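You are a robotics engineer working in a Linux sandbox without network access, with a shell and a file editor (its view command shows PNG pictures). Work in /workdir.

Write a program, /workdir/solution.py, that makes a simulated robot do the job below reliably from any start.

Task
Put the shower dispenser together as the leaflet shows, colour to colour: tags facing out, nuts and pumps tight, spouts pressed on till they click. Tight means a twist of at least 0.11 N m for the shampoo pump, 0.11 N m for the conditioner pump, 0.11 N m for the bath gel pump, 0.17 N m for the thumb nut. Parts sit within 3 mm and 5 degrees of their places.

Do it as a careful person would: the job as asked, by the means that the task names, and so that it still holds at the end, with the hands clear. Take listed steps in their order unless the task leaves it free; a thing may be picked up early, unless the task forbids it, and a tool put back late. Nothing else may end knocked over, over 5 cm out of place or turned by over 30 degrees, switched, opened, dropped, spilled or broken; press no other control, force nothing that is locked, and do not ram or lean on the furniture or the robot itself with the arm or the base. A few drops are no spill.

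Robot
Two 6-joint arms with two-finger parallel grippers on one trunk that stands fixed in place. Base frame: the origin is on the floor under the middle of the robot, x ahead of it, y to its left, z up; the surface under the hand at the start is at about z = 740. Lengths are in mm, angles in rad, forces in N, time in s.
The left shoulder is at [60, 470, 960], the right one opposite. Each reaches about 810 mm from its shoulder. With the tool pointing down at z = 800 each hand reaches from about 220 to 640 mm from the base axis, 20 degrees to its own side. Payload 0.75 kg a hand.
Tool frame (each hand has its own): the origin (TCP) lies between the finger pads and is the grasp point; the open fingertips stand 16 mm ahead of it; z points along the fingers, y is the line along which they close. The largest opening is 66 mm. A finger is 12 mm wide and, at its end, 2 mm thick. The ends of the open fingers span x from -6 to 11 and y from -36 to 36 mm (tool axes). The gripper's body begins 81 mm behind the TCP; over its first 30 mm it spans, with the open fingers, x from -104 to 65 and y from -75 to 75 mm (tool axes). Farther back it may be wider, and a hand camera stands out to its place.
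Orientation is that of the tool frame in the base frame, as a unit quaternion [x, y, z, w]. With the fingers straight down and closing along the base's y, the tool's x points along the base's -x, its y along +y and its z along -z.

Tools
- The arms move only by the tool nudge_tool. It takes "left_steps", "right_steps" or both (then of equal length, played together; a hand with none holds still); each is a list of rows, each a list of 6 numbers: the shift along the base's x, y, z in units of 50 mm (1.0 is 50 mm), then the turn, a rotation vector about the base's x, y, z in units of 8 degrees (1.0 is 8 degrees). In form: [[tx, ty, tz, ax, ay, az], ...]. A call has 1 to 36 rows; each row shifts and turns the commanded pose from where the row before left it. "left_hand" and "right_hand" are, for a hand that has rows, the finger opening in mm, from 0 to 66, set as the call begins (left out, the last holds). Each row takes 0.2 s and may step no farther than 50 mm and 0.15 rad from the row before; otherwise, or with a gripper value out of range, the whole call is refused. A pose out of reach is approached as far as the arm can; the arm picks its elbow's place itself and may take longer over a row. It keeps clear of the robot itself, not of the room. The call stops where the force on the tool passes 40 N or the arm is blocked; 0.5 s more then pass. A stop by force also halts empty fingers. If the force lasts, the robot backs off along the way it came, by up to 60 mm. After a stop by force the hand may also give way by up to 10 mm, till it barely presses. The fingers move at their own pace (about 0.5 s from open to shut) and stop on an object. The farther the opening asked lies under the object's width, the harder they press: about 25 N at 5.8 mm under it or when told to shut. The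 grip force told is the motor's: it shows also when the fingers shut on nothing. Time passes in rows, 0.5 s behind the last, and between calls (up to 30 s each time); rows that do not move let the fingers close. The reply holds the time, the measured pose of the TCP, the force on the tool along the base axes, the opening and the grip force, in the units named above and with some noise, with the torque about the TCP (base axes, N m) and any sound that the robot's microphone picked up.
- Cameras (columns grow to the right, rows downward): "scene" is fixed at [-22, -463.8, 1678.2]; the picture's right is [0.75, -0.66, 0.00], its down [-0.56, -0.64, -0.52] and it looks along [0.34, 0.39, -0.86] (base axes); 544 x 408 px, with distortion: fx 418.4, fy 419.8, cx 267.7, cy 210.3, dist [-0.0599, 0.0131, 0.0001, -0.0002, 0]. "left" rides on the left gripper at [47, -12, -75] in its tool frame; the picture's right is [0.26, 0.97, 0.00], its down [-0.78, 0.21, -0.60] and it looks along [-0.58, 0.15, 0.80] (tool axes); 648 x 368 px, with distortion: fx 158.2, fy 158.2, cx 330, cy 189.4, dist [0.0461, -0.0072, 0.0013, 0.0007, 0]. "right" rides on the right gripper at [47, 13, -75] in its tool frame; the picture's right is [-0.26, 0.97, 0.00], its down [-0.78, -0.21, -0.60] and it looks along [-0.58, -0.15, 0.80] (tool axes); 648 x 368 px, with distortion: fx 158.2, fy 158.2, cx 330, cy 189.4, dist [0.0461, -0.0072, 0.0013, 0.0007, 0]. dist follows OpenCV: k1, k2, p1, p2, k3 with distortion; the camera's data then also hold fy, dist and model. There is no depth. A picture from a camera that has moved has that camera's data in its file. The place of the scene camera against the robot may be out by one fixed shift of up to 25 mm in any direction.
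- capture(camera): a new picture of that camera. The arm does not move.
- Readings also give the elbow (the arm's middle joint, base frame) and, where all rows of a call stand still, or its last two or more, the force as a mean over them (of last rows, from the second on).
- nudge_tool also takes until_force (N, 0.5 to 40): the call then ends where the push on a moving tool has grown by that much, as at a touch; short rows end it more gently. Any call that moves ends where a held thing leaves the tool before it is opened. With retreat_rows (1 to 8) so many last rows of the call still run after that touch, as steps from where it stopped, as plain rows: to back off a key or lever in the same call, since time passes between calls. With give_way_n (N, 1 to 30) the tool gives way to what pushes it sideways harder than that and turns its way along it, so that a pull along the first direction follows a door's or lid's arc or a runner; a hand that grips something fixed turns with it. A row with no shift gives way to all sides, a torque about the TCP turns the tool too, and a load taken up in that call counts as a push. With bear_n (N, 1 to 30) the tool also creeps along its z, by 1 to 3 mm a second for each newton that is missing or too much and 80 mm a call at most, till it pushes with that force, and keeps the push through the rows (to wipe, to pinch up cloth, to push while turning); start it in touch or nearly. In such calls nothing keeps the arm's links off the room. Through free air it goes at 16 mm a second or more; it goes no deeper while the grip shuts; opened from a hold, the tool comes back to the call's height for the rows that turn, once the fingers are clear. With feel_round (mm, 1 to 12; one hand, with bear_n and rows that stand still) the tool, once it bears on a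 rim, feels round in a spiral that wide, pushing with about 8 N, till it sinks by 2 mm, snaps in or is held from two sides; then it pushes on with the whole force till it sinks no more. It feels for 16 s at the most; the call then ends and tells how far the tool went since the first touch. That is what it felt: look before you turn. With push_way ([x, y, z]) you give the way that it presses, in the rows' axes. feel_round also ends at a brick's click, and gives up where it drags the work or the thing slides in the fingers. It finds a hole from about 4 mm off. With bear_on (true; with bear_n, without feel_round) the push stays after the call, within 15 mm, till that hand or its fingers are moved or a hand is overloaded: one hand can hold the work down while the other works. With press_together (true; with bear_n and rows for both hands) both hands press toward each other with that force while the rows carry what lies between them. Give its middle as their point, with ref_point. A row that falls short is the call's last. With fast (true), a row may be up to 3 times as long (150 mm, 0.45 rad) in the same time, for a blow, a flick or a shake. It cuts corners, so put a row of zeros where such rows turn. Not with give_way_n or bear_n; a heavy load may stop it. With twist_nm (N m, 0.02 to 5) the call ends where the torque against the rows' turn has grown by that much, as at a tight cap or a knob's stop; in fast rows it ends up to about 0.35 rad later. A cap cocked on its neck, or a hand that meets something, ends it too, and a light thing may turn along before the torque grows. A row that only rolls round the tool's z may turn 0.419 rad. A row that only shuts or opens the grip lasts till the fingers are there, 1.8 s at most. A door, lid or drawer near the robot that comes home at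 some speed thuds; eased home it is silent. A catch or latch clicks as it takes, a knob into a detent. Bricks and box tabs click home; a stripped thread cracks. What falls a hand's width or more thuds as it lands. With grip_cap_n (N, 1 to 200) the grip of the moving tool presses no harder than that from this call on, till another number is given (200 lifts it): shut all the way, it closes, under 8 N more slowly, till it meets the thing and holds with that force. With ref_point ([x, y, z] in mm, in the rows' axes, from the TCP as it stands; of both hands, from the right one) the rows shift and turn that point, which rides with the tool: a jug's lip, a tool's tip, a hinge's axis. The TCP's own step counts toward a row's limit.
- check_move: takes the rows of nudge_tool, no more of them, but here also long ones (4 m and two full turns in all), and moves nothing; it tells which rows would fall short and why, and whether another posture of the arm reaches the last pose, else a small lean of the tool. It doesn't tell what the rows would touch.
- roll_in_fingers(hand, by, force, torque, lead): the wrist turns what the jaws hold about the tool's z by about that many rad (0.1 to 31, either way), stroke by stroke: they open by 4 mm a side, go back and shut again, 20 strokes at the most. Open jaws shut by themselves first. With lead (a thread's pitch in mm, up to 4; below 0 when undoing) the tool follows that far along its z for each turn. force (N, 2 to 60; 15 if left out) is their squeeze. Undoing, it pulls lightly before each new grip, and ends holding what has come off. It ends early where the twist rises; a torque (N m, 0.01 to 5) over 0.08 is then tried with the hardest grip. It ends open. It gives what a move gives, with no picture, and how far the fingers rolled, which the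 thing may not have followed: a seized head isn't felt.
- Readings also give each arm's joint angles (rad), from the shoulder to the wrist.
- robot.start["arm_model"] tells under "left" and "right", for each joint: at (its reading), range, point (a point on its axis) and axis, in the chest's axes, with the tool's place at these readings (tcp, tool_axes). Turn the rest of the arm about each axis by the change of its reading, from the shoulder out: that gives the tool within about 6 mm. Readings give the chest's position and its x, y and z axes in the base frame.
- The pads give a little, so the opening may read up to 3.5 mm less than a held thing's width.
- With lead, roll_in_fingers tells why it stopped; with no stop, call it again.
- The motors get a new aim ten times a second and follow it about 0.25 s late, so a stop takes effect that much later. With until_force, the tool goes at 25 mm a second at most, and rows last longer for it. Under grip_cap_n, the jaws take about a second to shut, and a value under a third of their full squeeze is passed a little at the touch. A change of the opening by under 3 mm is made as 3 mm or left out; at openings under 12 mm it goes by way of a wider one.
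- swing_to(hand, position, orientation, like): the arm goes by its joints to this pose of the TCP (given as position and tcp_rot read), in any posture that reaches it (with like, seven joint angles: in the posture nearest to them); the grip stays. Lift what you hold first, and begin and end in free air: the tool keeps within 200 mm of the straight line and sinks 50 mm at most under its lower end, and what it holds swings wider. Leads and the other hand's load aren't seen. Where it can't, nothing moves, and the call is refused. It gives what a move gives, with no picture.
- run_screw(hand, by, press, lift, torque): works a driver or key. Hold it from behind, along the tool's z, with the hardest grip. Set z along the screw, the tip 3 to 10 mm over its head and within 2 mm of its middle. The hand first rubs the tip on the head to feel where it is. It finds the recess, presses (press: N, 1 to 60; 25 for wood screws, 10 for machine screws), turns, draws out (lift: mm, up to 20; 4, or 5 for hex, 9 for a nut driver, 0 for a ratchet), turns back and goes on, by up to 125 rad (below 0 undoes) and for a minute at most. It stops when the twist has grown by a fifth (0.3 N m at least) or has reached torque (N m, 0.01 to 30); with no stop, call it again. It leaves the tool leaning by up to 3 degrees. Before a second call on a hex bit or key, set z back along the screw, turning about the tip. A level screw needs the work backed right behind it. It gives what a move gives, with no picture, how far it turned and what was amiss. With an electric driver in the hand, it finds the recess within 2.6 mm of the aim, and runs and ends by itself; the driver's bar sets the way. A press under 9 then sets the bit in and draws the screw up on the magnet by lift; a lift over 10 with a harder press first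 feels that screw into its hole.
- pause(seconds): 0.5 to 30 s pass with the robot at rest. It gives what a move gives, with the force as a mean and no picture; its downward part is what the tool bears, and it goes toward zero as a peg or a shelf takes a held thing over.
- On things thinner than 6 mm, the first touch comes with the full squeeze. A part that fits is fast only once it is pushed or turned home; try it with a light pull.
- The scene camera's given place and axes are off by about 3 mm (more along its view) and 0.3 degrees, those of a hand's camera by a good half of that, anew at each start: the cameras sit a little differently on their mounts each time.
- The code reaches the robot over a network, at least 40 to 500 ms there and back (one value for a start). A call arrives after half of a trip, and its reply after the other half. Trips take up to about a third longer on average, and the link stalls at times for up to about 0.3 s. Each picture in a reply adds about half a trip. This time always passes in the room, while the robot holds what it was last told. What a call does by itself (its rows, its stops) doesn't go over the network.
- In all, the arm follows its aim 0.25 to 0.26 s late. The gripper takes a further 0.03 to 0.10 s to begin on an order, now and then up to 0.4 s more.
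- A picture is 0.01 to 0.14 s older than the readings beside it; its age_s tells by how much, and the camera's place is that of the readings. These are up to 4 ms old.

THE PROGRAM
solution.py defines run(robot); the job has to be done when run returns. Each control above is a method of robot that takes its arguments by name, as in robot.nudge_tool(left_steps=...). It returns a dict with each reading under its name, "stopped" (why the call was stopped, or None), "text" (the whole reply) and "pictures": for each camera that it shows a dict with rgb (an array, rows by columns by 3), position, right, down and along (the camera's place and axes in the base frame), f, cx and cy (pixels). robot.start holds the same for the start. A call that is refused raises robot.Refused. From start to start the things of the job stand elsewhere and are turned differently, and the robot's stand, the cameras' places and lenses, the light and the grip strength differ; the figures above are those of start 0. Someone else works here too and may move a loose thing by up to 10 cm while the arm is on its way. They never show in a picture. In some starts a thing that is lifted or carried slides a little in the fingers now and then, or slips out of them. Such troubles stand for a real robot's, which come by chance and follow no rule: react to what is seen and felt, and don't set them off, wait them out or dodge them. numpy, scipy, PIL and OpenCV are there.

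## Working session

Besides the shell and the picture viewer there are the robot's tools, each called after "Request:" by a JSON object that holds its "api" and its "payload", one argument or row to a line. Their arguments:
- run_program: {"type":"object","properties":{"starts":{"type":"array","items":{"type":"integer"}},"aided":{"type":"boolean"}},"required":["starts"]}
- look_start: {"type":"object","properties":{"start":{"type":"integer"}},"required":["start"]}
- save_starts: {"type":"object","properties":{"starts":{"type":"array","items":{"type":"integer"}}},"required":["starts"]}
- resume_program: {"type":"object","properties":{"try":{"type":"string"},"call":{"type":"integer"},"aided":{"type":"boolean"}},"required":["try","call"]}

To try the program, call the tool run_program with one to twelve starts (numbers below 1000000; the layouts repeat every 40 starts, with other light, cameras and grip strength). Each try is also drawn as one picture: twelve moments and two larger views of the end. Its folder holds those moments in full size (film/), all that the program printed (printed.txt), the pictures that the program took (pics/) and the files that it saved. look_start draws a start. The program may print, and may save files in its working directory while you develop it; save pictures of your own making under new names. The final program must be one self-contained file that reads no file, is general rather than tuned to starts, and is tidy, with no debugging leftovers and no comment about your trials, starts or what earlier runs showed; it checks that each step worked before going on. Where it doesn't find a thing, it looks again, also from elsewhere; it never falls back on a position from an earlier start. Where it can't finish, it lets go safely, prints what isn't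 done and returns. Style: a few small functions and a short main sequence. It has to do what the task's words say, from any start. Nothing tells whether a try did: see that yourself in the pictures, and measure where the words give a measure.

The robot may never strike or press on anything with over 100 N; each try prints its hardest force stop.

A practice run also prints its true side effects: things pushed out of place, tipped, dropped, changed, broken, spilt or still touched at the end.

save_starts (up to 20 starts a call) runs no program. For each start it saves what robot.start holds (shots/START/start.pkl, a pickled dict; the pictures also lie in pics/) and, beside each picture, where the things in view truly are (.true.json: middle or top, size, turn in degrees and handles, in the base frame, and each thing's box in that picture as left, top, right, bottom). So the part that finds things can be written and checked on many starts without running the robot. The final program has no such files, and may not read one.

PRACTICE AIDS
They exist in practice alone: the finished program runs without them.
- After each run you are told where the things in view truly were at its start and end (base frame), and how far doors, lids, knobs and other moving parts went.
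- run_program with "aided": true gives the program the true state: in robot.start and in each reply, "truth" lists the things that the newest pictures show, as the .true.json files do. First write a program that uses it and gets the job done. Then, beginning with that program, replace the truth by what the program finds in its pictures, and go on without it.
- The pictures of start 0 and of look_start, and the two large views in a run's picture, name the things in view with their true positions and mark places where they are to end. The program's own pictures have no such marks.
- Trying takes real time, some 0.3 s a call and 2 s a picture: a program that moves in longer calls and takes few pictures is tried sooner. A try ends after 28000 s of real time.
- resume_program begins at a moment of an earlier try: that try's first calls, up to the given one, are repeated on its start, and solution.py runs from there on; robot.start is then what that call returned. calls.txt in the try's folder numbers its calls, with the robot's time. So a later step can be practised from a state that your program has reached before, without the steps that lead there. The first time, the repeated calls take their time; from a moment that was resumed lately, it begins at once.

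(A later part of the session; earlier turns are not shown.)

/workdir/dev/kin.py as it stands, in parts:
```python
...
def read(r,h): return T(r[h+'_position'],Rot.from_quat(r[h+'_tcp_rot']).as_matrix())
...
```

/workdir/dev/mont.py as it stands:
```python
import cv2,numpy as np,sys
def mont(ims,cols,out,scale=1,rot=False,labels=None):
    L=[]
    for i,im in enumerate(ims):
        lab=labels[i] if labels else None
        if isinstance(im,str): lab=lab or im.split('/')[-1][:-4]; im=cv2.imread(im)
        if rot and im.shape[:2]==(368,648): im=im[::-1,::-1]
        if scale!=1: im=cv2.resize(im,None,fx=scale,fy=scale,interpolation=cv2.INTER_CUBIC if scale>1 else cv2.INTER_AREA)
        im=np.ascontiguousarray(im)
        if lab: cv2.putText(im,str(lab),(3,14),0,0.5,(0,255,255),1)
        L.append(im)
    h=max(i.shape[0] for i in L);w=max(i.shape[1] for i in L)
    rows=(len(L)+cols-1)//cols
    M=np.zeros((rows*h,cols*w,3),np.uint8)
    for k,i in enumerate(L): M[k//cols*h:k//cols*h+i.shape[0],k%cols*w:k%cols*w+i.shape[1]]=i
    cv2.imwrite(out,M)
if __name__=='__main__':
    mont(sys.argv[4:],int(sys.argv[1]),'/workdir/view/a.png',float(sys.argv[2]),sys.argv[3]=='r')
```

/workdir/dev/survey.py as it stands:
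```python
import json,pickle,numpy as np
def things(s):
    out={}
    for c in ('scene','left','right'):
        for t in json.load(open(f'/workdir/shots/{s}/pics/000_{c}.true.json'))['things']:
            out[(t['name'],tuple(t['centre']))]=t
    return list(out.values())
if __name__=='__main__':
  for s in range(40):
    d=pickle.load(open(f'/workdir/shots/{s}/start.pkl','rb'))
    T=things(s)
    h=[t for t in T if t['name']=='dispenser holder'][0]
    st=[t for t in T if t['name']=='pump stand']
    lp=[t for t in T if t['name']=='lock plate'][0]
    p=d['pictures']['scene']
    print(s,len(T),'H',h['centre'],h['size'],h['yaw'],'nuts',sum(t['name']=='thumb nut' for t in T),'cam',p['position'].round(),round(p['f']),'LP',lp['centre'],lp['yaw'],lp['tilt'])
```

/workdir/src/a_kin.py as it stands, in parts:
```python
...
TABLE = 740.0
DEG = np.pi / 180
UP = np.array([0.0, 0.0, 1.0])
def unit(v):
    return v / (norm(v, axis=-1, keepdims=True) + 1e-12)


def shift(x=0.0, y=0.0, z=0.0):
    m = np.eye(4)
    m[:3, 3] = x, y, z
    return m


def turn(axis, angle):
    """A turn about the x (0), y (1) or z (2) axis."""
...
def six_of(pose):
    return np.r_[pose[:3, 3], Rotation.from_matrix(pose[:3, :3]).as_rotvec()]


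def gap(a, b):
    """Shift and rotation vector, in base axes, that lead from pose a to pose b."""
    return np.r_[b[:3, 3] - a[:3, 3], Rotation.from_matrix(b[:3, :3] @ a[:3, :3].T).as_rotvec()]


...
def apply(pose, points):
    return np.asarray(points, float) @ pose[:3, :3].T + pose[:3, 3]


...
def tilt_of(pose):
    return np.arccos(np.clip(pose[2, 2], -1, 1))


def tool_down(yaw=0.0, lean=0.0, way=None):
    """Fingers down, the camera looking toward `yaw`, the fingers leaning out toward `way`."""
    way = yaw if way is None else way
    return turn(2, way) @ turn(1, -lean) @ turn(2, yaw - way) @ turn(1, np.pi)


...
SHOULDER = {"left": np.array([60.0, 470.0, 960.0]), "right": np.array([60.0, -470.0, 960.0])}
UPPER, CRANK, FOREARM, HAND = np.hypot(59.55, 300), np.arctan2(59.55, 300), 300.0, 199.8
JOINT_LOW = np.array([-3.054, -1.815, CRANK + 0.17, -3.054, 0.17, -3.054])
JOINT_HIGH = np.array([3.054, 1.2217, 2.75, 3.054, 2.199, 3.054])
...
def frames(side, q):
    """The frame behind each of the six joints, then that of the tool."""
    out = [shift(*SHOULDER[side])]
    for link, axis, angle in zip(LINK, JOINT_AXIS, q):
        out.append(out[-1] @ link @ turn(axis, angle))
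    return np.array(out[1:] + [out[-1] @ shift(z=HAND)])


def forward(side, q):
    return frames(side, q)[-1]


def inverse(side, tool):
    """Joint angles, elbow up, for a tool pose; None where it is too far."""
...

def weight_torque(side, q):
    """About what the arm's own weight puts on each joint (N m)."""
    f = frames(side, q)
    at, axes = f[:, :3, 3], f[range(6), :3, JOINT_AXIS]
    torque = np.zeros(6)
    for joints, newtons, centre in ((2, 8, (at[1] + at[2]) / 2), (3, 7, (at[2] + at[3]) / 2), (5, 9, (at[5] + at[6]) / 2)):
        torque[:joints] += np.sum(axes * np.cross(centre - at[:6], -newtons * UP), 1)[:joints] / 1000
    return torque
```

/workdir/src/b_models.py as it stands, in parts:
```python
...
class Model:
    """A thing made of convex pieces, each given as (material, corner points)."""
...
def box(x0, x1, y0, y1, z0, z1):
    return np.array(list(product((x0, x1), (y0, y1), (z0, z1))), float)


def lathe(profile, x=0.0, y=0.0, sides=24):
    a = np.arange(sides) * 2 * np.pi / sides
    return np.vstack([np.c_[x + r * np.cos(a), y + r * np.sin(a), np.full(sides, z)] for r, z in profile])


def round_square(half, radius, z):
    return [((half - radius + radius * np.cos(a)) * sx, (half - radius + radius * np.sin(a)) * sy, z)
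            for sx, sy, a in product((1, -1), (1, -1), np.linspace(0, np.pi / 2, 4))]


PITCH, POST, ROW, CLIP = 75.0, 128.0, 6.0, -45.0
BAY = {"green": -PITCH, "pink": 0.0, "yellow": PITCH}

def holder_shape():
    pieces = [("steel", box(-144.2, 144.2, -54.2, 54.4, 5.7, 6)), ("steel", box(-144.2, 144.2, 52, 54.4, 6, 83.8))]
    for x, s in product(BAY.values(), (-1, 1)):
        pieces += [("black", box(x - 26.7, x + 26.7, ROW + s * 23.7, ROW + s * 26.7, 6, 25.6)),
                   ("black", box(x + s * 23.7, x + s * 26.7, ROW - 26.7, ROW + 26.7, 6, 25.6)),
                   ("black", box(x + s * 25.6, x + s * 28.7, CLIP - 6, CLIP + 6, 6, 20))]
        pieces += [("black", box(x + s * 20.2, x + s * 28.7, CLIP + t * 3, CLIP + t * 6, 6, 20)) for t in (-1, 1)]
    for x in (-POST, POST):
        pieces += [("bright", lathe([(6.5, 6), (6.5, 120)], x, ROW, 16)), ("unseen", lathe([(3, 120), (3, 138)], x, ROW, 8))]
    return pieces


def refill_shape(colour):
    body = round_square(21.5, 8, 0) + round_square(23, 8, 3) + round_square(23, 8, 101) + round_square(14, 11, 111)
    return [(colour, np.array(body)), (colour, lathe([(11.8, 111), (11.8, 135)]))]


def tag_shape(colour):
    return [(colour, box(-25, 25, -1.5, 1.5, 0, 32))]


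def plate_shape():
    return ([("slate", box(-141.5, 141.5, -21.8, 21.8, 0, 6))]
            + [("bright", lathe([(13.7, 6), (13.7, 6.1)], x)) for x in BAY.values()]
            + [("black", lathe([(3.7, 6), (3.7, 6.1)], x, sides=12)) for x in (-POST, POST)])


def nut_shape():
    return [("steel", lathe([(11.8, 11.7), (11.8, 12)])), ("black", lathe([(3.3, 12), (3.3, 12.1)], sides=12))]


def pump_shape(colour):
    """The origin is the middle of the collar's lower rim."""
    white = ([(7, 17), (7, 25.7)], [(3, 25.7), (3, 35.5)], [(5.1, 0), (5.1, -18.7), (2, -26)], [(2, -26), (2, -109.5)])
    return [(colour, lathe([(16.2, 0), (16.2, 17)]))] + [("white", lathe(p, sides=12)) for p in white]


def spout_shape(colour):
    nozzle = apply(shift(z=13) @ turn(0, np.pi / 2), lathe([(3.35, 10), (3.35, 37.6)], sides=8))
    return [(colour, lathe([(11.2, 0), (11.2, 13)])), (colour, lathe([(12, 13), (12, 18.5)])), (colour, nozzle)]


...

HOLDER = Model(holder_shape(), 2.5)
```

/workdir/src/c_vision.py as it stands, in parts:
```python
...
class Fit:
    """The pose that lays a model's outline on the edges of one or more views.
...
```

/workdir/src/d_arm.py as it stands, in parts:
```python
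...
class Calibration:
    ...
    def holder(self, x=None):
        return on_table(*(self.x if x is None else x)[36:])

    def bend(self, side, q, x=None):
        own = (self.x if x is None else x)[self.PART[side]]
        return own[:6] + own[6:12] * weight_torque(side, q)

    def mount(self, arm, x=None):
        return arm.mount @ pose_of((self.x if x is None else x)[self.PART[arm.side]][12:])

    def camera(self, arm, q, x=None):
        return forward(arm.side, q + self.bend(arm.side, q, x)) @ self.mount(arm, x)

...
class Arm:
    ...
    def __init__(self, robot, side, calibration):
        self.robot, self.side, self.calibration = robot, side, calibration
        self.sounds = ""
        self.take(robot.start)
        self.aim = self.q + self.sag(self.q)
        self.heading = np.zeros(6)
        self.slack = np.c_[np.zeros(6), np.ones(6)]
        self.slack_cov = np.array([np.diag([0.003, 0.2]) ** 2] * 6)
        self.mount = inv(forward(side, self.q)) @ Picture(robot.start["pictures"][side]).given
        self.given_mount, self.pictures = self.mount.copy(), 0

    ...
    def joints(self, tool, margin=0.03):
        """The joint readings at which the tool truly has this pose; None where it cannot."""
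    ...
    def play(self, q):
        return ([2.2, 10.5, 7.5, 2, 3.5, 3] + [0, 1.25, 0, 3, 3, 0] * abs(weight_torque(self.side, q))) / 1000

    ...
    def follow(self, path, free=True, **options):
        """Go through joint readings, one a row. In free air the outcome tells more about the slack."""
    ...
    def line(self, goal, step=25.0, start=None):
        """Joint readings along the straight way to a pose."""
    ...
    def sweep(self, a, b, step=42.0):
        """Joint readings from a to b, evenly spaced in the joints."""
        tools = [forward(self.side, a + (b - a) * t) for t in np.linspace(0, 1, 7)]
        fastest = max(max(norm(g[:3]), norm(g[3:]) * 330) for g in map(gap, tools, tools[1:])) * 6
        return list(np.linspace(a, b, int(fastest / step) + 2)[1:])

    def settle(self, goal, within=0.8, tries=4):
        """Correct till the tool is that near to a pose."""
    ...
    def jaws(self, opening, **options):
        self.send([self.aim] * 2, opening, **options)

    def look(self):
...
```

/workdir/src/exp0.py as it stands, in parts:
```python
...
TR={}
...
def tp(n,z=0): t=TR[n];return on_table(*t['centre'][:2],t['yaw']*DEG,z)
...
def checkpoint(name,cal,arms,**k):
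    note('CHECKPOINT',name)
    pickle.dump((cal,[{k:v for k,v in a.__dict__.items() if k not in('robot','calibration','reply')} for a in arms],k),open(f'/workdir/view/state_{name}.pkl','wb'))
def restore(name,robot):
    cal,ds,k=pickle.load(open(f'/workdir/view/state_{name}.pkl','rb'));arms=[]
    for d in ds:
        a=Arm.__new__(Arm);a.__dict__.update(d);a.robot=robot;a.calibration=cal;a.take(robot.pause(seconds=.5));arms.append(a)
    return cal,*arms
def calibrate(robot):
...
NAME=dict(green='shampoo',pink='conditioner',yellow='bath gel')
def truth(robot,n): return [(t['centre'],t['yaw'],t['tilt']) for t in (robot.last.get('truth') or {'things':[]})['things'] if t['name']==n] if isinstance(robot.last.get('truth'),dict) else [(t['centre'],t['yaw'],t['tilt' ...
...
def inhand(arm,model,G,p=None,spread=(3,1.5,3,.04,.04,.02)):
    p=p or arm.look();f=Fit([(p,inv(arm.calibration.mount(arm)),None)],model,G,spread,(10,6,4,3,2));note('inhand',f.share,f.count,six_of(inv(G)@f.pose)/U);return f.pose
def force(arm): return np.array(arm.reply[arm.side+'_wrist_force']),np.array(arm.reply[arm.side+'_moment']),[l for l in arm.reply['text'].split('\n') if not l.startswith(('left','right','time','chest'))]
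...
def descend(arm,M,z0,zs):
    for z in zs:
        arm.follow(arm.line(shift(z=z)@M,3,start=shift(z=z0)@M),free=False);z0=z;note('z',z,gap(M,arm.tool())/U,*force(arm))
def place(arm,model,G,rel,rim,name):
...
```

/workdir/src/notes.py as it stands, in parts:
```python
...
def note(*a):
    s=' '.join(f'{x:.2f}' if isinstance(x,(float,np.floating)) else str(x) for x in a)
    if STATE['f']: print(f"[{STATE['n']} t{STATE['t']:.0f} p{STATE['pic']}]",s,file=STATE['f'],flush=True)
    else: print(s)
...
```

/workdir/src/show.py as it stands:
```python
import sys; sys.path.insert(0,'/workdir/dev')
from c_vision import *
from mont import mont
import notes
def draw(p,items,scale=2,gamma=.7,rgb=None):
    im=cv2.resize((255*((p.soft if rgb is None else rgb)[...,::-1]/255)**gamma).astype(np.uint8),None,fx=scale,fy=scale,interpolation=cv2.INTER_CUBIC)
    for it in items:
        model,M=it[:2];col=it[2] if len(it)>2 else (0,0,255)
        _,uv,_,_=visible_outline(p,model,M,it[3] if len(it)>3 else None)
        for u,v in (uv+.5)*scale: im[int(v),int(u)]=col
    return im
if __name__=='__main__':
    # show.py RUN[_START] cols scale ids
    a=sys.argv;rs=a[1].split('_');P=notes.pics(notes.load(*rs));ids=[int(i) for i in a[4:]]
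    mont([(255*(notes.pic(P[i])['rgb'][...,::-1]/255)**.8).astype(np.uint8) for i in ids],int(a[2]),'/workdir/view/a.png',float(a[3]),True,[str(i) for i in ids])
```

View /workdir/view/a.png

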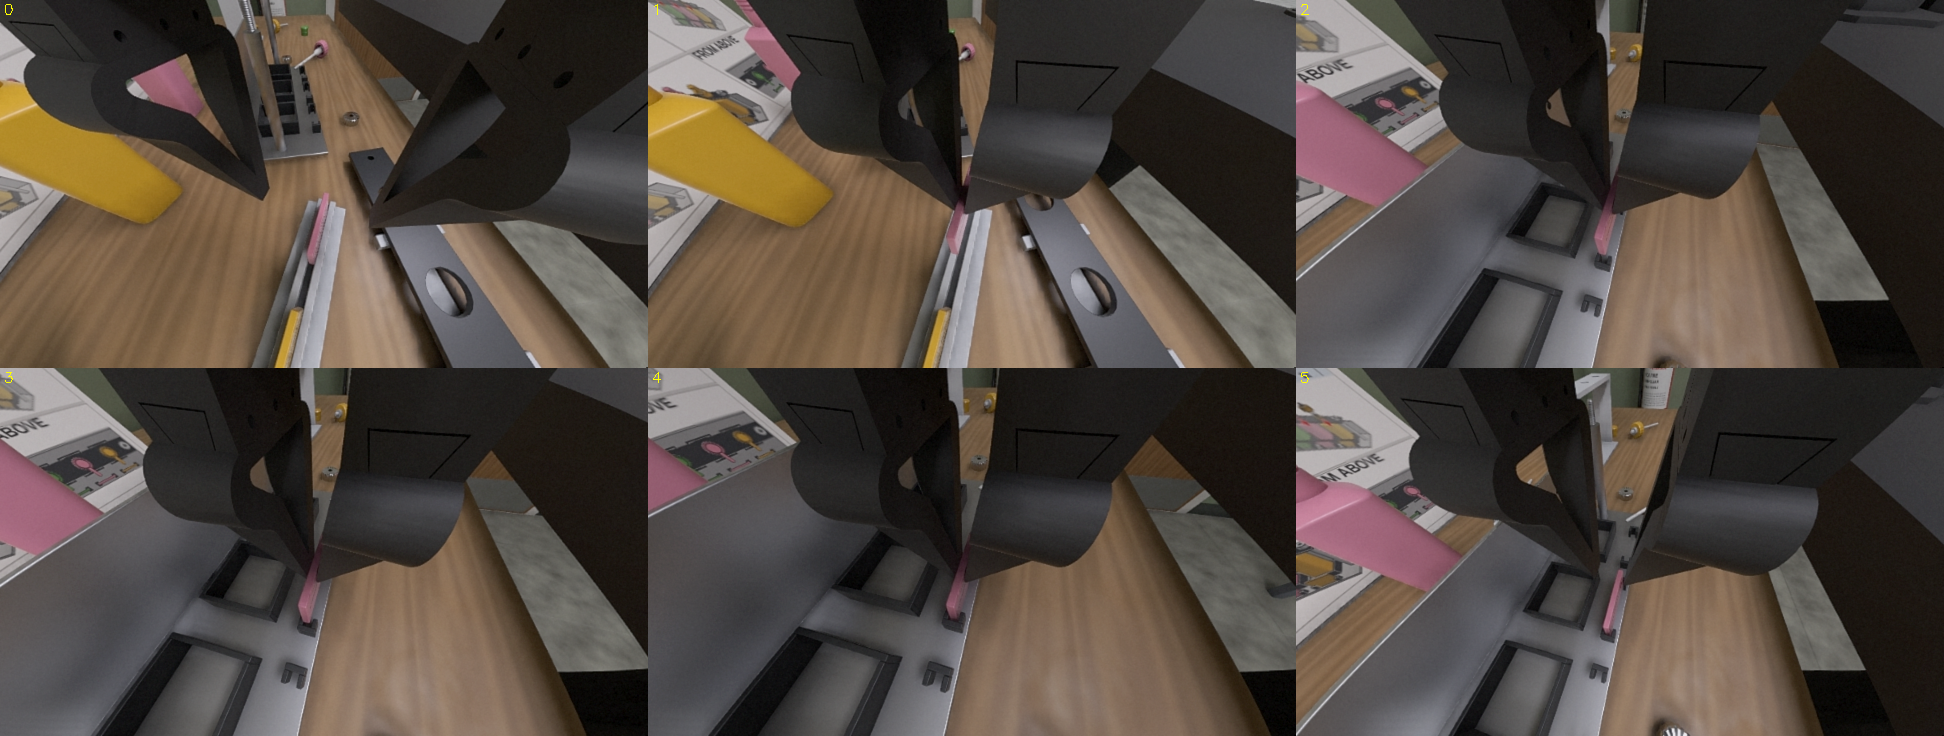

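```bash
cd /workdir/src; python3 - <<'E'
s=open('b_models.py').read()
a=s.index("def holder_shape");b=s.index("def plate_shape")
s=s[:a]+'''def holder_shape():
    pieces = [("steel", box(-144.5, 144.5, -54.4, 54.6, 7.7, 8)), ("steel", box(-144.5, 144.5, 52, 54.6, 8, 86))]
    for x, s in product(BAY.values(), (-1, 1)):
        pieces += [("black", box(x - 26.7, x + 26.7, ROW + s * 23.7, ROW + s * 26.7, 8, 27.6)),
                   ("black", box(x + s * 23.7, x + s * 26.7, ROW - 26.7, ROW + 26.7, 8, 27.6)),
                   ("black", box(x + s * 25.6, x + s * 28.7, CLIP - 6, CLIP + 6, 8, 22))]
        pieces += [("black", box(x + s * 20.2, x + s * 28.7, CLIP + t * 3, CLIP + t * 6, 8, 22)) for t in (-1, 1)]
    for x in (-POST, POST):
        pieces += [("bright", lathe([(6.5, 8), (6.5, 122)], x, ROW, 16)), ("unseen", lathe([(3, 122), (3, 138)], x, ROW, 8))]
    return pieces


def refill_shape(colour):
    body = round_square(21.5, 8, 1) + round_square(23, 8, 4) + round_square(23, 8, 103) + round_square(14, 11, 113)
    return [(colour, np.array(body)), (colour, lathe([(11.8, 113), (11.8, 137.5)]))]


def tag_shape(colour):
    return [(colour, box(-25, 25, -2, 2, 0, 34))]


'''+s[b:]
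s=s.replace("shift(z=13) @ turn(0","shift(z=15) @ turn(0").replace("(11.2, 13)])), (colour, lathe([(12, 13), (12, 18.5)","(11.2, 15)])), (colour, lathe([(12, 15), (12, 20)")
s=s.replace('''

HOLDER = Model(holder_shape(), 2.5)
''','''

def spins(count):
    return [turn(2, 2 * np.pi * k / count) for k in range(count)]


def grips(height, width, yaws, leans, cost=0.0, depth=9.0):
    """Ways to hold a part by its axis: (cost, pose of the tool in the part's frame, width held)."""
    return [(cost + abs(lean) / 30 + (lean < 0), shift(z=height) @ tool_down(yaw * DEG, lean * DEG) @ shift(-1.5, 0, -depth), width)
            for yaw, lean in product(yaws, leans)]


class Thing:
    """Something on the table.

    solids: upright blocks (x0, x1, y0, y1, z0, z1, r), grown sideways by r, that the hands keep off.
    grips, alike, rests: how it can be held, which turns leave it the same, how it can lie on the table.
    entry: how far above its place it begins to meet the parts that take it.
    """

    solids, grips, alike, rests, entry = (), (), spins(1), spins(1), 0.0

    def __init__(self, name, pieces, place=None, step=1.2):
        self.name, self.model, self.place = name, Model(pieces, step), place
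        self.material = pieces[0][0]
        self.pose, self.fitted = None, False


class Holder(Thing):
    solids = ([(-145, 145, -55, 55, 0, 8, 0), (-145, 145, 51, 55, 0, 86, 0), (-102, 102, -21, 33, 0, 28, 0)]
              + [(x, x, ROW, ROW, 0, z, r) for x in (-POST, POST) for z, r in ((122, 6.5), (138, 3))]
              + [(x + d - 4.5, x + d + 4.5, -51, -39, 0, 22, 0) for x in BAY.values() for d in (-24.5, 24.5)])


class Tag(Thing):
    solids, entry = [(-25, 25, -2.5, 2.5, 0, 34, 0)], 14.0
    grips = grips(26, 5, (0, 180), range(-60, 61, 10)) + grips(27, 50, (90, 270), range(-130, 131, 10), 0.5)


class Refill(Thing):
    solids, alike, entry = [(-15, 15, -15, 15, 0, 110, 8), (0, 0, 0, 0, 0, 138, 12.5)], spins(4), 20.0
    grips = grips(127, 24, range(0, 360, 15), range(0, 81, 10))


class Plate(Thing):
    solids, alike, entry = [(-142, 142, -22, 22, 0, 6, 0)], spins(2), 24.0
    grips = grips(3, 44, (0, 180), range(-60, 61, 10))


class Nut(Thing):
    solids, alike, entry = [(0, 0, 0, 0, 0, 12, 12.5)], spins(18), 10.0
    grips = grips(9, 24, range(0, 360, 20), range(0, 51, 10))


class Pump(Thing):
    solids = [(0, 0, 0, 0, z0, z1, r) for z0, z1, r in ((0, 17, 16.5), (-22, 26, 7), (-110, 36, 3))]
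    alike, entry = spins(24), 120.0
    grips = grips(8.5, 33, (0, 180), range(-100, 101, 10))


class Spout(Thing):
    solids, entry = [(0, 0, 0, 0, 0, 20, 12.5), (-3.5, 3.5, -38, 0, 10, 19, 0)], 10.0
    grips = grips(11, 24, (90, 270), range(-60, 61, 10)) + grips(11, 24, (55, 70, 110, 125, 235, 250, 290, 305), range(-60, 61, 10), 0.5)


class PumpStand(Thing):
    solids = [(-85, 85, -35, 35, 0, 120, 0)]


HOLDER = Model(holder_shape(), 2.5)  # DEV
''')
open('b_models.py','w').write(s)
s=open('a_kin.py').read()
a=s.index("def weight_torque")
s=s[:a]+'''def weight_torque(q):
    """About what the arm's own weight puts on each joint (N m)."""
    sin, cos = np.sin([q[1] + q[2], q[3], q[4]]), np.cos([q[1] + q[2], q[3], q[4]])
    elbow = 3.75 * sin[0] + 0.9 * (sin[0] * cos[2] + cos[0] * cos[1] * sin[2])
    return np.array([0, elbow + 6.12 * np.sin(q[1] + CRANK), elbow, -0.9 * sin[0] * sin[1] * sin[2],
                     0.9 * (cos[0] * sin[2] + sin[0] * cos[1] * cos[2]), 0])
'''
import a_kin,numpy as np
q=np.array([.3,.4,1.2,.7,.9,.2]);print(a_kin.weight_torque('left',q));d={};exec(s,d);print(d['weight_torque'](q))
open('a_kin.py','w').write(s)
s=open('d_arm.py').read()
s=s.replace("weight_torque(self.side, q)","weight_torque(q)").replace("weight_torque(side, q)","weight_torque(q)")
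s=s.replace('self.sounds = ""','self.sounds, self.held, self.in_hand = "", None, None')
open('d_arm.py','w').write(s)
E
cat > e_plan.py <<'E'
from d_arm import *  # DEV

# ---------------------------------------------------------------- keeping clear

GRIPPER_BLOCKS = ((-19, 19, -76, 76, -99, -75), (-36, 19, -21, 21, -135, -88), (-112, -60, -25, 25, -136, -94),
                  (-60, -36, -12, 12, -135, -114), (19, 66, -28, 28, -94, -69), (-32, 32, -32, 32, -200, -135))
ROBOT_BASE = (-300, 168, -650, 650, 0, 833, 0)


def skin(corners, step=9.0):
    """Points all over the hull of some corners."""
    points = []
    for a, b, c in corners[ConvexHull(corners).simplices]:
        n = int(max(norm(a - b), norm(b - c), norm(c - a)) / step) + 1
        points += [a + (b - a) * i / n + (c - a) * j / n for i in range(n + 1) for j in range(n + 1 - i)]
    points = np.r_[corners, points]
    return points[np.unique((points / step * 1.3).round(), axis=0, return_index=True)[1]]


@lru_cache(None)
def gripper_skin(opening):
    wedge = np.r_[box(-4, 9, 0, 2.5, 16, 16), box(26, 26, 6, 29, -43, -56), box(-29, -29, 6, 29, -50, -58), box(-19, 19, 7, 28, -76, -76)]
    pair = [skin((wedge + [0, opening / 2, 0]) * [1, s, 1], 6.0) for s in (-1, 1)]
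    return np.vstack(pair + [skin(box(*block), 12.0) for block in GRIPPER_BLOCKS])


class Room:
    """The things that a hand has to keep off, as they stand now."""

    def __init__(self, things):
        placed = [(np.eye(4), ROBOT_BASE)] + [(t.pose, s) for t in things if t.pose is not None for s in t.solids]
        solids = np.array([s for _, s in placed], float)
        self.half, self.grown = (solids[:, 1:6:2] - solids[:, 0:6:2]) / 2, solids[:, 6]
        self.into = np.array([inv(pose @ shift(*c)) for (pose, _), c in zip(placed, solids[:, 0:6:2] + self.half)])

    def distances(self, points, which=slice(None)):
        into = self.into[which]
        out = np.maximum(abs(into[:, :3, :3] @ points.T + into[:, :3, 3:]) - self.half[which][:, :, None], 0)
        return np.hypot(np.maximum(np.hypot(out[:, 0], out[:, 1]) - self.grown[which][:, None], 0), out[:, 2])

    def distance(self, points, cap=40.0):
        """How far each point is from the nearest solid."""
        near = self.distances(points[::max(1, len(points) // 50)]).min(1) < cap + 30
        return self.distances(points, near).min(0, initial=cap)

    def clearance(self, arm, q, opening, load=None):
        """How far the hand, the forearm and a load (points in the tool's frame) stay from everything.

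        The fingertips count as farther off than they are, since they are meant to come close.
        """
        f = frames(arm.side, q + arm.calibration.bend(arm.side, q))
        hand = gripper_skin(2 * round(opening / 2))
        points = apply(f[6], hand)
        free = np.minimum(self.distance(points), points[:, 2] - TABLE)
        least = (free * np.interp(hand[:, 2], [-20, 5], [1, 5])).min()
        least = min(least, self.distances(np.linspace(f[2, :3, 3], f[3, :3, 3], 10)).min() - 38, 30)
        if load is not None:
            points = apply(f[6], load)
            least = min(least, self.distance(points).min(), points[:, 2].min() - TABLE)
        return least


def load_points(thing, in_hand):
    return apply(in_hand, thing.model.points[::max(1, len(thing.model.points) // 250)])


def raised(arm, q, height):
    """The same tool direction higher up, drawn in toward the shoulder where it would be too far."""
    tool = forward(arm.side, q)
    wrist = tool[:3, 3] - tool[:3, 2] * HAND - SHOULDER[arm.side] + height * UP
    inward = min(0, np.sqrt(max(598 ** 2 - wrist[2] ** 2, 150 ** 2)) - norm(wrist[:2])) * unit(wrist[:2])
    high = inverse(arm.side, shift(*inward, height) @ tool)
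    return None if high is None or abs(high - q).max() > 1.8 else np.clip(high, JOINT_LOW + 0.03, JOINT_HIGH - 0.03)


def home(arm):
    out = np.sign(SHOULDER[arm.side][1])
    return inverse(arm.side, shift(270, 540 * out, 1090) @ tool_down(0.3 * out))


def route(room, arm, start, goal, opening, thing=None, in_hand=None):
    """Joint readings, one a row, that lead clear of everything from start to goal; None if none do."""
    load = None if thing is None else load_points(thing, in_hand)
    ends = [(forward(arm.side, q)[:3, 3], room.clearance(arm, q, opening, load)) for q in (start, goal)]

    @lru_cache(None)
    def leg(a, b):
        rows, since = [], 0.0
        for q in arm.sweep(np.array(a), np.array(b), 10.5):
            tool, free = forward(arm.side, q), room.clearance(arm, q, opening, load)
            if free < min(16, *(0.7 * own + 0.06 * norm(tool[:3, 3] - at) - 1 for at, own in ends)):
                return None
            if isinstance(thing, Refill) and tilt_of(tool @ in_hand) > max(tilt_of(arm.tool(e) @ in_hand) for e in (start, goal)) + 0.2:
                return None
            since += 10.5
            if since >= min(42, 1.6 * free):
                rows, since = rows + [q], 0.0
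        return rows + [np.array(b)] * (since > 0)

    ways = []
    heights = (0, 45, 100, 170, 250)
    for up, down, by_home in product(heights, heights, (0, 1)):
        stops = [start] + [raised(arm, start, up)] * (up > 0) + [home(arm)] * by_home + [raised(arm, goal, down)] * (down > 0) + [goal]
        if all(q is not None for q in stops):
            ways.append((up + down + 600 * by_home, [tuple(q) for q in stops]))
    for _, stops in sorted(ways):
        if all(leg(a, b) is not None for a, b in zip(stops, stops[1:])):
            return sum((leg(a, b) for a, b in zip(stops, stops[1:])), [])
    return None


def strain(room, arm, tool, opening, rise):
    """What speaks against coming down by `rise` to a tool pose; infinite where it cannot be done."""
    path = []
    for height in (rise, rise / 2, 0, -8):
        path.append(arm.joints(shift(z=height) @ tool, 0.1))
        if path[-1] is None or abs(path[-1] - path[0]).max() > 1.0:
            return np.inf
    free = min(room.clearance(arm, q, opening) for q in path[:3])
    if free < 2.5:
        return np.inf
    low = np.min(path, 0)
    return 12 / free + 6 * max(0, 0.65 - low[2]) + 6 * max(0, 0.6 - low[4]) + 0.15 * abs(path[2][[3, 5]]).sum()


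def gape(width):
    return min(66, width + 16)


def best_transfer(room, arms, thing, start, goals, lift, drop):
    """The cheapest way for one hand to take a thing from a pose to one of some goals.

    Gives (cost, arm, tool in the thing's frame, width held, goal), or None.
    """
    best = (np.inf,)
    for (cost, grip, width), arm in product(sorted(thing.grips, key=lambda g: g[0]), arms):
        if cost + 0.8 > best[0]:
            break
        cost += strain(room, arm, start @ grip, gape(width), lift)
        for goal in goals:
            if cost + 0.4 < best[0]:
                best = min(best, (cost + strain(room, arm, goal @ grip, width + 10, drop), arm, grip, width, goal), key=lambda b: b[0])
    return best if np.isfinite(best[0]) else None
E
cat > exp1.py <<'E'
from exp0 import *
import exp0
from e_plan import *
class W: pass
def world(cal,st):
    TR.clear()
    for t in things(st): TR[t['name']+('2' if t['name'] in TR else '')]=t
    w={}
    w['holder']=Holder('dispenser holder',holder_shape(),step=2.5)
    for c,n in NAME.items():
        w['tag'+c]=Tag(n+' tag',tag_shape(c),shift(BAY[c],CLIP,8));w['refill'+c]=Refill(n+' refill',refill_shape(c),shift(BAY[c],ROW,8))
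        w['pump'+c]=Pump(n+' pump',pump_shape(c),shift(BAY[c],ROW,135));w['spout'+c]=Spout(n+' spout',spout_shape(c),shift(BAY[c],ROW,161))
    w['plate']=Plate('lock plate',plate_shape(),shift(0,ROW,122));w['nut']=Nut('thumb nut',nut_shape(),shift(-POST,ROW,128));w['nut2']=Nut('thumb nut2',nut_shape(),shift(POST,ROW,128))
    for k,t in w.items():
        if t.name in TR: t.pose=tp(t.name,{Tag:5,Plate:12}.get(type(t),0))
        if isinstance(t,Spout) and t.pose is not None: t.pose=t.pose@shift(y=13)
        if isinstance(t,Pump): t.pose=None
    w['holder'].pose=cal.holder()
    return w
def travel(w,arm,M,opening=None,skip=()):
    room=Room([t for t in w.values() if t is not arm.held and t not in skip]);q=M if len(M)==6 else arm.joints(M)
    r=route(room,arm,arm.q,q,max(arm.opening,opening or 0),arm.held,arm.in_hand);arm.follow(r,opening=opening)
def seen(w,arm,p,t,spread):
    C=inv(arm.calibration.camera(arm,p.q));sc=p.screens+[(o.model,C@o.pose) for o in w.values() if o is not t and o.pose is not None and o is not arm.held]
    f=Fit([(p,C,sc)],t.model,t.pose,spread,(8,6,4,3,2));note('seen',t.name,f.share,f.count,six_of(inv(t.pose)@f.pose)/U);return f.pose
def take(w,arms,t,lift=35,**k):
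    import time;t0=time.time();room=Room([o for o in w.values() if o is not t]);H=w['holder'].pose
    cost,arm,grip,width,goal=best_transfer(room,arms,t,t.pose,[H@t.place@s for s in t.alike],lift,t.entry+20);rel=inv(H)@goal
    note('PLAN',t.name,cost,arm.side,'lean',180-tilt_of(grip)/DEG,width,time.time()-t0)
    travel(w,arm,shift(z=lift)@t.pose@grip,66);t.pose=seen(w,arm,arm.look(),t,(4,4,1,.01,.01,.05) if not isinstance(t,Pump) else (2,4,4,.05,.02,.001));M=t.pose@grip
    arm.follow(arm.line(shift(z=20)@M,10),opening=gape(width));arm.settle(shift(z=20)@M,2);arm.follow(arm.line(M,10));arm.settle(M,1.2);G=inv(arm.tool())@t.pose;arm.jaws(0,**k);note('grip',arm.opening,arm.grip,gap(M,arm.tool())/U)
    arm.follow(arm.line(shift(z=lift)@arm.tool(),10));note(force(arm),arm.slack.T[0]*1000);arm.held=t;arm.in_hand=inhand(arm,t.model,G);note(truth(arm.robot,t.name.strip('2')));return arm,rel
def hover(w,arm,rel):
    t=arm.held;H=w['holder'];travel(w,arm,shift(z=t.entry+20)@H.pose@rel@inv(arm.in_hand))
    p=arm.look();arm.in_hand=inhand(arm,t.model,arm.in_hand,p);p.screens.append((t.model,inv(arm.calibration.mount(arm))@arm.in_hand))
    M=seen(w,arm,p,H,[2,2,2,.005,.005,.005])@rel@inv(arm.in_hand);arm.follow(arm.line(shift(z=t.entry+6)@M,5));arm.settle(shift(z=t.entry+6)@M);arm.look();note(truth(arm.robot,t.name.strip('2')));return M
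def leave(w,arm,rel):
    t=arm.held;arm.look();arm.follow([arm.q],free=False);arm.jaws(min(66,arm.opening+12));arm.follow(arm.line(shift(z=25)@arm.tool()));arm.held=None;t.pose=w['holder'].pose@rel
    seen(w,arm,arm.look(),t,(3,3,5,.03,.03,.03));note('END',t.name,truth(arm.robot,t.name.strip('2')),truth(arm.robot,'dispenser holder'),t.pose[:3,3])
def save(name,cal,arms,w):
    hs=[(a.held,a.in_hand) for a in arms];checkpoint(name,cal,arms,poses={k:t.pose for k,t in w.items()})
def back(name,robot,st):
    cal,L,R=restore(name,robot);w=world(cal,st)
    for k,p in pickle.load(open(f'/workdir/view/state_{name}.pkl','rb'))[2].get('poses',{}).items():
        if k in w: w[k].pose=p
    for a in(L,R):
        h=getattr(a,'held',None);a.held=h and [t for t in w.values() if t.name==h.name][0];a.in_hand=getattr(a,'in_hand',None)
    return cal,L,R,w
E
cat > exp.py <<'E'
from exp1 import *
def run(robot):
    cal,L,R=calibrate(robot);w=world(cal,3)
    for k in('refillgreen','refillyellow','refillpink','plate'):
        t=w[k];arm,rel=take(w,[L],t);M=hover(w,arm,rel);e=t.entry;descend(arm,M,e+6,[e-4,e-10,4,0,-4]);leave(w,arm,rel)
    save('plate',cal,(L,R),w)
E
```

```text
[ 0.    7.72  4.29 -0.45  0.41  0.  ]
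[ 0.    7.73  4.29 -0.45  0.41  0.  ]
```

Request:
{"api": "run_program", "payload": {
  "starts": [3],
  "aided": true
}}

```text
start 3: the program ran to its end; ended at 192 s after 126 calls; force stops 0; side effects: none; picture: runs/014_start3/film.png
truly, at the start (base frame, mm): dispenser holder middle [392.0, -30.0, 809.0], turned -88.0 degrees; shampoo refill middle [534.0, 307.0, 809.0], turned -105.0 degrees; shampoo tag middle [416.0, 359.0, 762.0], turned -112.0 degrees; conditioner refill middle [553.0, -21.0, 809.0], turned 81.0 degrees; conditioner tag middle [358.0, 215.0, 762.0], turned -112.0 degrees; bath gel refill middle [528.0, 154.0, 809.0], turned 64.0 degrees; bath gel tag middle [387.0, 287.0, 762.0], turned -112.0 degrees; lock plate middle [276.0, 266.0, 755.0], turned -85.0 degrees; shampoo pump middle [554.0, -160.0, 751.0], turned -162.0 degrees; shampoo spout middle [314.0, -464.0, 750.0], turned -21.0 degrees; conditioner pump middle [320.0, -212.0, 754.0], turned -38.0 degrees; conditioner spout middle [601.0, -341.0, 750.0], turned -151.0 degrees; bath gel pump middle [399.0, -525.0, 751.0], turned 158.0 degrees; bath gel spout middle [494.0, -493.0, 750.0], turned 67.0 degrees; thumb nut middle [284.0, 42.0, 746.0], turned -151.0 degrees; thumb nut middle [381.0, -224.0, 746.0], turned -113.0 degrees
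truly, at the end (base frame, mm): dispenser holder middle [392.0, -31.0, 809.0], turned -88.0 degrees; shampoo refill middle [395.0, 44.0, 817.0], turned -179.0 degrees; shampoo tag middle [416.0, 359.0, 762.0], turned -112.0 degrees; conditioner refill middle [415.0, -29.0, 823.0], turned 92.0 degrees; bath gel refill middle [399.0, -106.0, 817.0], turned 2.0 degrees; bath gel tag middle [387.0, 287.0, 762.0], turned -112.0 degrees; lock plate middle [397.0, -31.0, 866.0], turned 92.0 degrees; shampoo pump middle [554.0, -160.0, 751.0], turned -162.0 degrees; shampoo spout middle [314.0, -464.0, 750.0], turned -21.0 degrees; conditioner pump middle [320.0, -212.0, 754.0], turned -38.0 degrees; conditioner spout middle [601.0, -341.0, 750.0], turned -151.0 degrees; bath gel pump middle [399.0, -525.0, 751.0], turned 158.0 degrees; bath gel spout middle [494.0, -493.0, 750.0], turned 67.0 degrees; thumb nut middle [284.0, 42.0, 746.0], turned -151.0 degrees; thumb nut middle [381.0, -224.0, 746.0], turned -113.0 degrees; leaflet middle [716.0, 39.0, 873.0], turned -86.0 degrees
```

```bash
cd /workdir; cat runs/014*/notes.txt | cut -c1-200 | tail -n +35
```

```text
[31 t50 p15] [-0.27 -0.02  0.19  0.42 -0.47 -1.12  0.   -0.03  0.03 -0.15 -0.02  0.   -0.25 -0.32 -0.28  0.11  0.14  0.11]
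[32 t54 p15] go [-0.18 -0.64  1.47  0.12 -0.06  0.19]
[32 t54 p15] PLAN shampoo refill 0.91 left lean 0.00 24 0.12
[34 t57 p16] seen shampoo refill 0.86 128 [-2.97 -1.78 -1.29  0.3   0.31  0.28]
[35 t59 p16] settle 0 [-0.12  0.1  -0.62  0.11  0.23  0.05]
[36 t60 p16] settle 0 [-0.44 -0.35  0.01 -0.    0.27 -0.2 ]
[37 t62 p16] grip 22.40 23.60 [-0.27  0.65 -0.61  0.02  0.02  0.2 ]
[38 t64 p16] (array([ 0. ,  0.4, -5.7]), array([-0.07, -0.11, -0.01]), []) [ 1.43 -7.89 -7.33 -4.26  4.96  3.12]
[39 t64 p17] inhand 0.82 129 [-1.47  1.79 -1.7  -0.41  0.73 -0.49]
[39 t64 p17] [([531.0, 308.0, 839.0], -105.0, 0)]
[41 t69 p18] inhand 0.94 140 [ 1.95  0.1   0.    0.04 -1.58 -0.27]
[41 t69 p18] seen dispenser holder 0.89 356 [-0.35  0.21 -0.74  0.14 -0.11  0.09]
[46 t76 p18] settle 3 [-1.6   0.56 -1.83  0.26  0.14  0.04]
[47 t76 p19] [([396.0, 44.0, 847.0], -178.0, 1)]
[48 t78 p19] z 16.00 [-0.02 -0.17 15.22 -0.22 -0.24 -0.13] [ 0.5 -1.3  0.5] [ 0.13  0.11 -0.04] []
[49 t80 p19] z 10.00 [ 0.16  0.13  9.42 -0.02 -0.11  0.16] [ 1.1 -1.1  0.6] [ 0.11  0.17 -0.06] []
[50 t81 p19] z 4 [-0.47  0.73  1.9  -0.15 -0.06  0.14] [ 1.5 -2.3  0.2] [0.14 0.08 0.  ] []
[51 t83 p19] z 0 [ 0.02  0.34 -1.   -0.05  0.03 -0.02] [ 0.8 -1.1 -0.4] [ 0.12  0.14 -0.02] []
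[52 t84 p19] z -4 [ 0.62 -1.78 -2.41 -0.41 -0.35  0.09] [0.4 0.1 6.7] [-0.13  0.04  0.03] []
[57 t90 p21] seen shampoo refill 0.86 96 [-0.47  1.7  -3.15  0.07 -0.08 -0.39]
[57 t90 p21] END shampoo refill [([395.0, 44.0, 817.0], -179.0, 0)] [([392.0, -30.0, 809.0], -88.0, 0)] [395.12  45.38 748.  ]
[57 t90 p21] PLAN bath gel refill 2.05 left lean 30.00 24 0.05
[59 t94 p22] seen bath gel refill 0.88 191 [ 3.    0.56 -1.49 -0.06 -0.07  1.07]
[60 t96 p22] settle 0 [-0.83 -0.45  1.4   0.27  0.02 -0.29]
[61 t97 p22] settle 0 [-0.72 -0.19  0.21  0.03 -0.05 -0.52]
[62 t98 p22] grip 22.40 24.10 [ 0.92 -0.22 -0.52  0.   -0.11  0.12]
[63 t100 p22] (array([ 1.1, -0.2, -5.3]), array([-0.09, -0.13, -0.03]), []) [ 1.67 -8.65 -7.06 -4.01  4.47  3.88]
[64 t100 p23] inhand 1.00 238 [-0.58  0.3  -0.08  1.36  1.23  0.05]
[64 t100 p23] [([526.0, 154.0, 840.0], 65.0, 0)]
[66 t105 p24] inhand 0.85 202 [ 0.16  0.02 -0.52  0.13 -0.26  0.51]
[66 t105 p24] seen dispenser holder 0.75 89 [-0.29  0.53  0.29  0.01  0.02  0.07]
[70 t111 p24] settle 3 [-0.37 -0.39  0.39 -0.13 -0.   -0.23]
[71 t111 p25] [([398.0, -104.0, 844.0], 1.0, 2)]
[72 t113 p25] z 16.00 [ 0.27  0.83 15.17 -0.13 -0.03  0.12] [ 1.3 -1.4  0.3] [ 0.17  0.01 -0.01] []
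[73 t115 p25] z 10.00 [-0.35  0.   10.36 -0.21 -0.08  0.08] [ 2.8 -1.  -0.1] [0.14 0.09 0.04] []
[74 t116 p25] z 4 [-0.09  0.09  4.45 -0.21 -0.05  0.14] [ 0.2 -1.   0.1] [0.17 0.05 0.  ] []
[75 t118 p25] z 0 [ 0.27  0.47 -0.56 -0.19 -0.1   0.06] [-0.7 -1.7 -0.8] [0.19 0.02 0.03] []
[76 t119 p25] z -4 [ 1.26 -0.75 -1.16 -0.46 -0.44  0.02] [ 3.6 -3.1  4.6] [0.21 0.07 0.  ] []
[81 t124 p27] seen bath gel refill 0.88 174 [ 2.74 -2.05 -1.81 -0.38 -0.58 -0.15]
[81 t124 p27] END bath gel refill [([399.0, -106.0, 817.0], 2.0, 0)] [([392.0, -30.0, 809.0], -88.0, 0)] [ 400.22 -104.54  748.  ]
[81 t124 p27] PLAN conditioner refill 2.68 left lean 40.00 24 0.02
[83 t126 p28] seen conditioner refill 0.91 172 [ 2.53 -1.91 -0.63 -0.08  0.19  0.2 ]
[84 t128 p28] settle 0 [ 0.63 -1.1   2.03 -0.01 -0.12  0.08]
[85 t130 p28] settle 0 [-0.05 -0.72  1.12  0.01 -0.06 -0.14]
[86 t131 p28] grip 22.40 24.20 [-0.05  0.62 -1.62  0.04  0.04  0.06]
[87 t133 p28] (array([ 0. , -0.2, -5.7]), array([-0.08, -0.13, -0.03]), []) [  2.02  -1.05 -13.08  -5.94   4.28   6.45]
[88 t133 p29] inhand 0.93 210 [ 0.15 -1.29  1.43 -0.17  0.17  0.11]
[88 t133 p29] [([551.0, -18.0, 835.0], 82.0, 0)]
[90 t136 p30] inhand 0.97 218 [-0.23  0.13  0.23 -0.05  0.18  0.25]
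[90 t136 p30] seen dispenser holder 0.98 169 [-0.54 -0.76 -0.23 -0.01 -0.06 -0.03]
[91 t138 p30] settle 0 [ 0.36  0.08  0.66  0.09 -0.26 -0.41]
[92 t138 p31] [([393.0, -30.0, 842.0], 93.0, 0)]
[93 t141 p31] z 16.00 [ 2.42  0.27 19.75 -0.26 -0.28  0.29] [ 0.3 -1.5  3.1] [0.15 0.08 0.09] []
[94 t142 p31] z 10.00 [ 3.62 -0.06 19.38 -0.34 -0.76  0.24] [0.9 0.5 6. ] [0.26 0.08 0.06] []
[95 t144 p31] z 4 [ 5.61 -1.29 18.78 -0.7  -1.29 -0.11] [ 2.  -0.3 10. ] [0.3  0.06 0.02] []
[96 t145 p31] z 0 [ 6.3  -1.41 18.48 -0.91 -1.44 -0.2 ] [ 1.2  1.  11.1] [0.28 0.06 0.03] []
[97 t147 p31] z -4 [ 8.79 -1.54 17.71 -1.34 -2.    0.09] [ 4.2 -1.  13.3] [0.15 0.03 0.04] []
[102 t152 p33] seen conditioner refill 0.25 35 [-0.49  1.08 -2.04 -1.18 -0.43  1.47]
[102 t152 p33] END conditioner refill [([417.0, -29.0, 824.0], 92.0, 24)] [([392.0, -30.0, 809.0], -88.0, 0)] [397.67 -29.58 748.  ]
[102 t152 p33] PLAN lock plate 2.22 left lean 10.00 44 0.12
[104 t157 p34] seen lock plate 0.92 401 [-1.83 -3.48 -0.97 -0.06 -0.11 -0.02]
[105 t159 p34] settle 0 [-0.6   1.82  0.79  0.69 -0.04 -0.17]
[107 t162 p34] settle 1 [-0.32  0.86  0.93  0.48 -0.1   0.  ]
[108 t164 p34] grip 43.00 24.10 [ 0.22 -0.66 -1.03 -0.48  0.1  -0.  ]
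[109 t165 p34] (array([-1.3,  1.2, -4.9]), array([-0.08, -0.11, -0.04]), []) [ 0.49 -9.77 -9.18 -0.72  7.32  3.18]
[110 t165 p35] inhand 0.92 372 [-0.87  0.6  -0.22  0.01  0.04 -0.28]
[110 t165 p35] [([275.0, 263.0, 791.0], -85.0, 1)]
[112 t173 p36] inhand 0.74 297 [ 0.62 -0.04 -6.55 -0.03 -0.2   0.24]
[112 t173 p36] seen dispenser holder 0.96 148 [-0.07  0.05 -0.19  0.04  0.02  0.09]
[115 t178 p36] settle 2 [ 0.09  0.14 -0.91  0.24  0.34  0.02]
[116 t178 p37] [([397.0, -32.0, 896.0], 92.0, 0)]
[117 t180 p37] z 20.00 [-0.14  0.75 17.11 -0.08 -0.14  0.05] [ 7.5 -9.1 -0.6] [ 0.17  0.06 -0.02] []
[118 t181 p37] z 14.00 [ 0.35  0.16 11.22  0.06 -0.13 -0.06] [ 1.1 -1.5  1.1] [ 0.08  0.15 -0.04] []
[119 t183 p37] z 4 [ 0.82  0.04  5.11 -0.17 -0.28 -0.14] [-5.9  9.   5.3] [ 0.03 -0.2   0.04] []
[120 t184 p37] z 0 [ 0.82  0.04  5.01 -0.19 -0.26 -0.14] [-3.1  5.8  8.3] [ 0.22  0.03 -0.08] []
[121 t186 p37] z -4 [ 0.91 -0.26  3.9  -0.32 -0.4  -0.35] [ 0.5  1.8 17.9] [ 0.39  0.01 -0.13] []
[126 t191 p39] seen lock plate 0.60 202 [-0.88  0.07  2.82 -0.04  0.73  0.16]
[126 t191 p39] END lock plate [([397.0, -31.0, 866.0], 92.0, 13)] [([392.0, -31.0, 809.0], -88.0, 0)] [397.67 -29.58 862.  ]
[126 t191 p39] CHECKPOINT plate
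```

```bash
cd /workdir/src; python3 show.py 14 3 1 18 24 30 31 32 33 36 38 39
```

```text
(no output)
```

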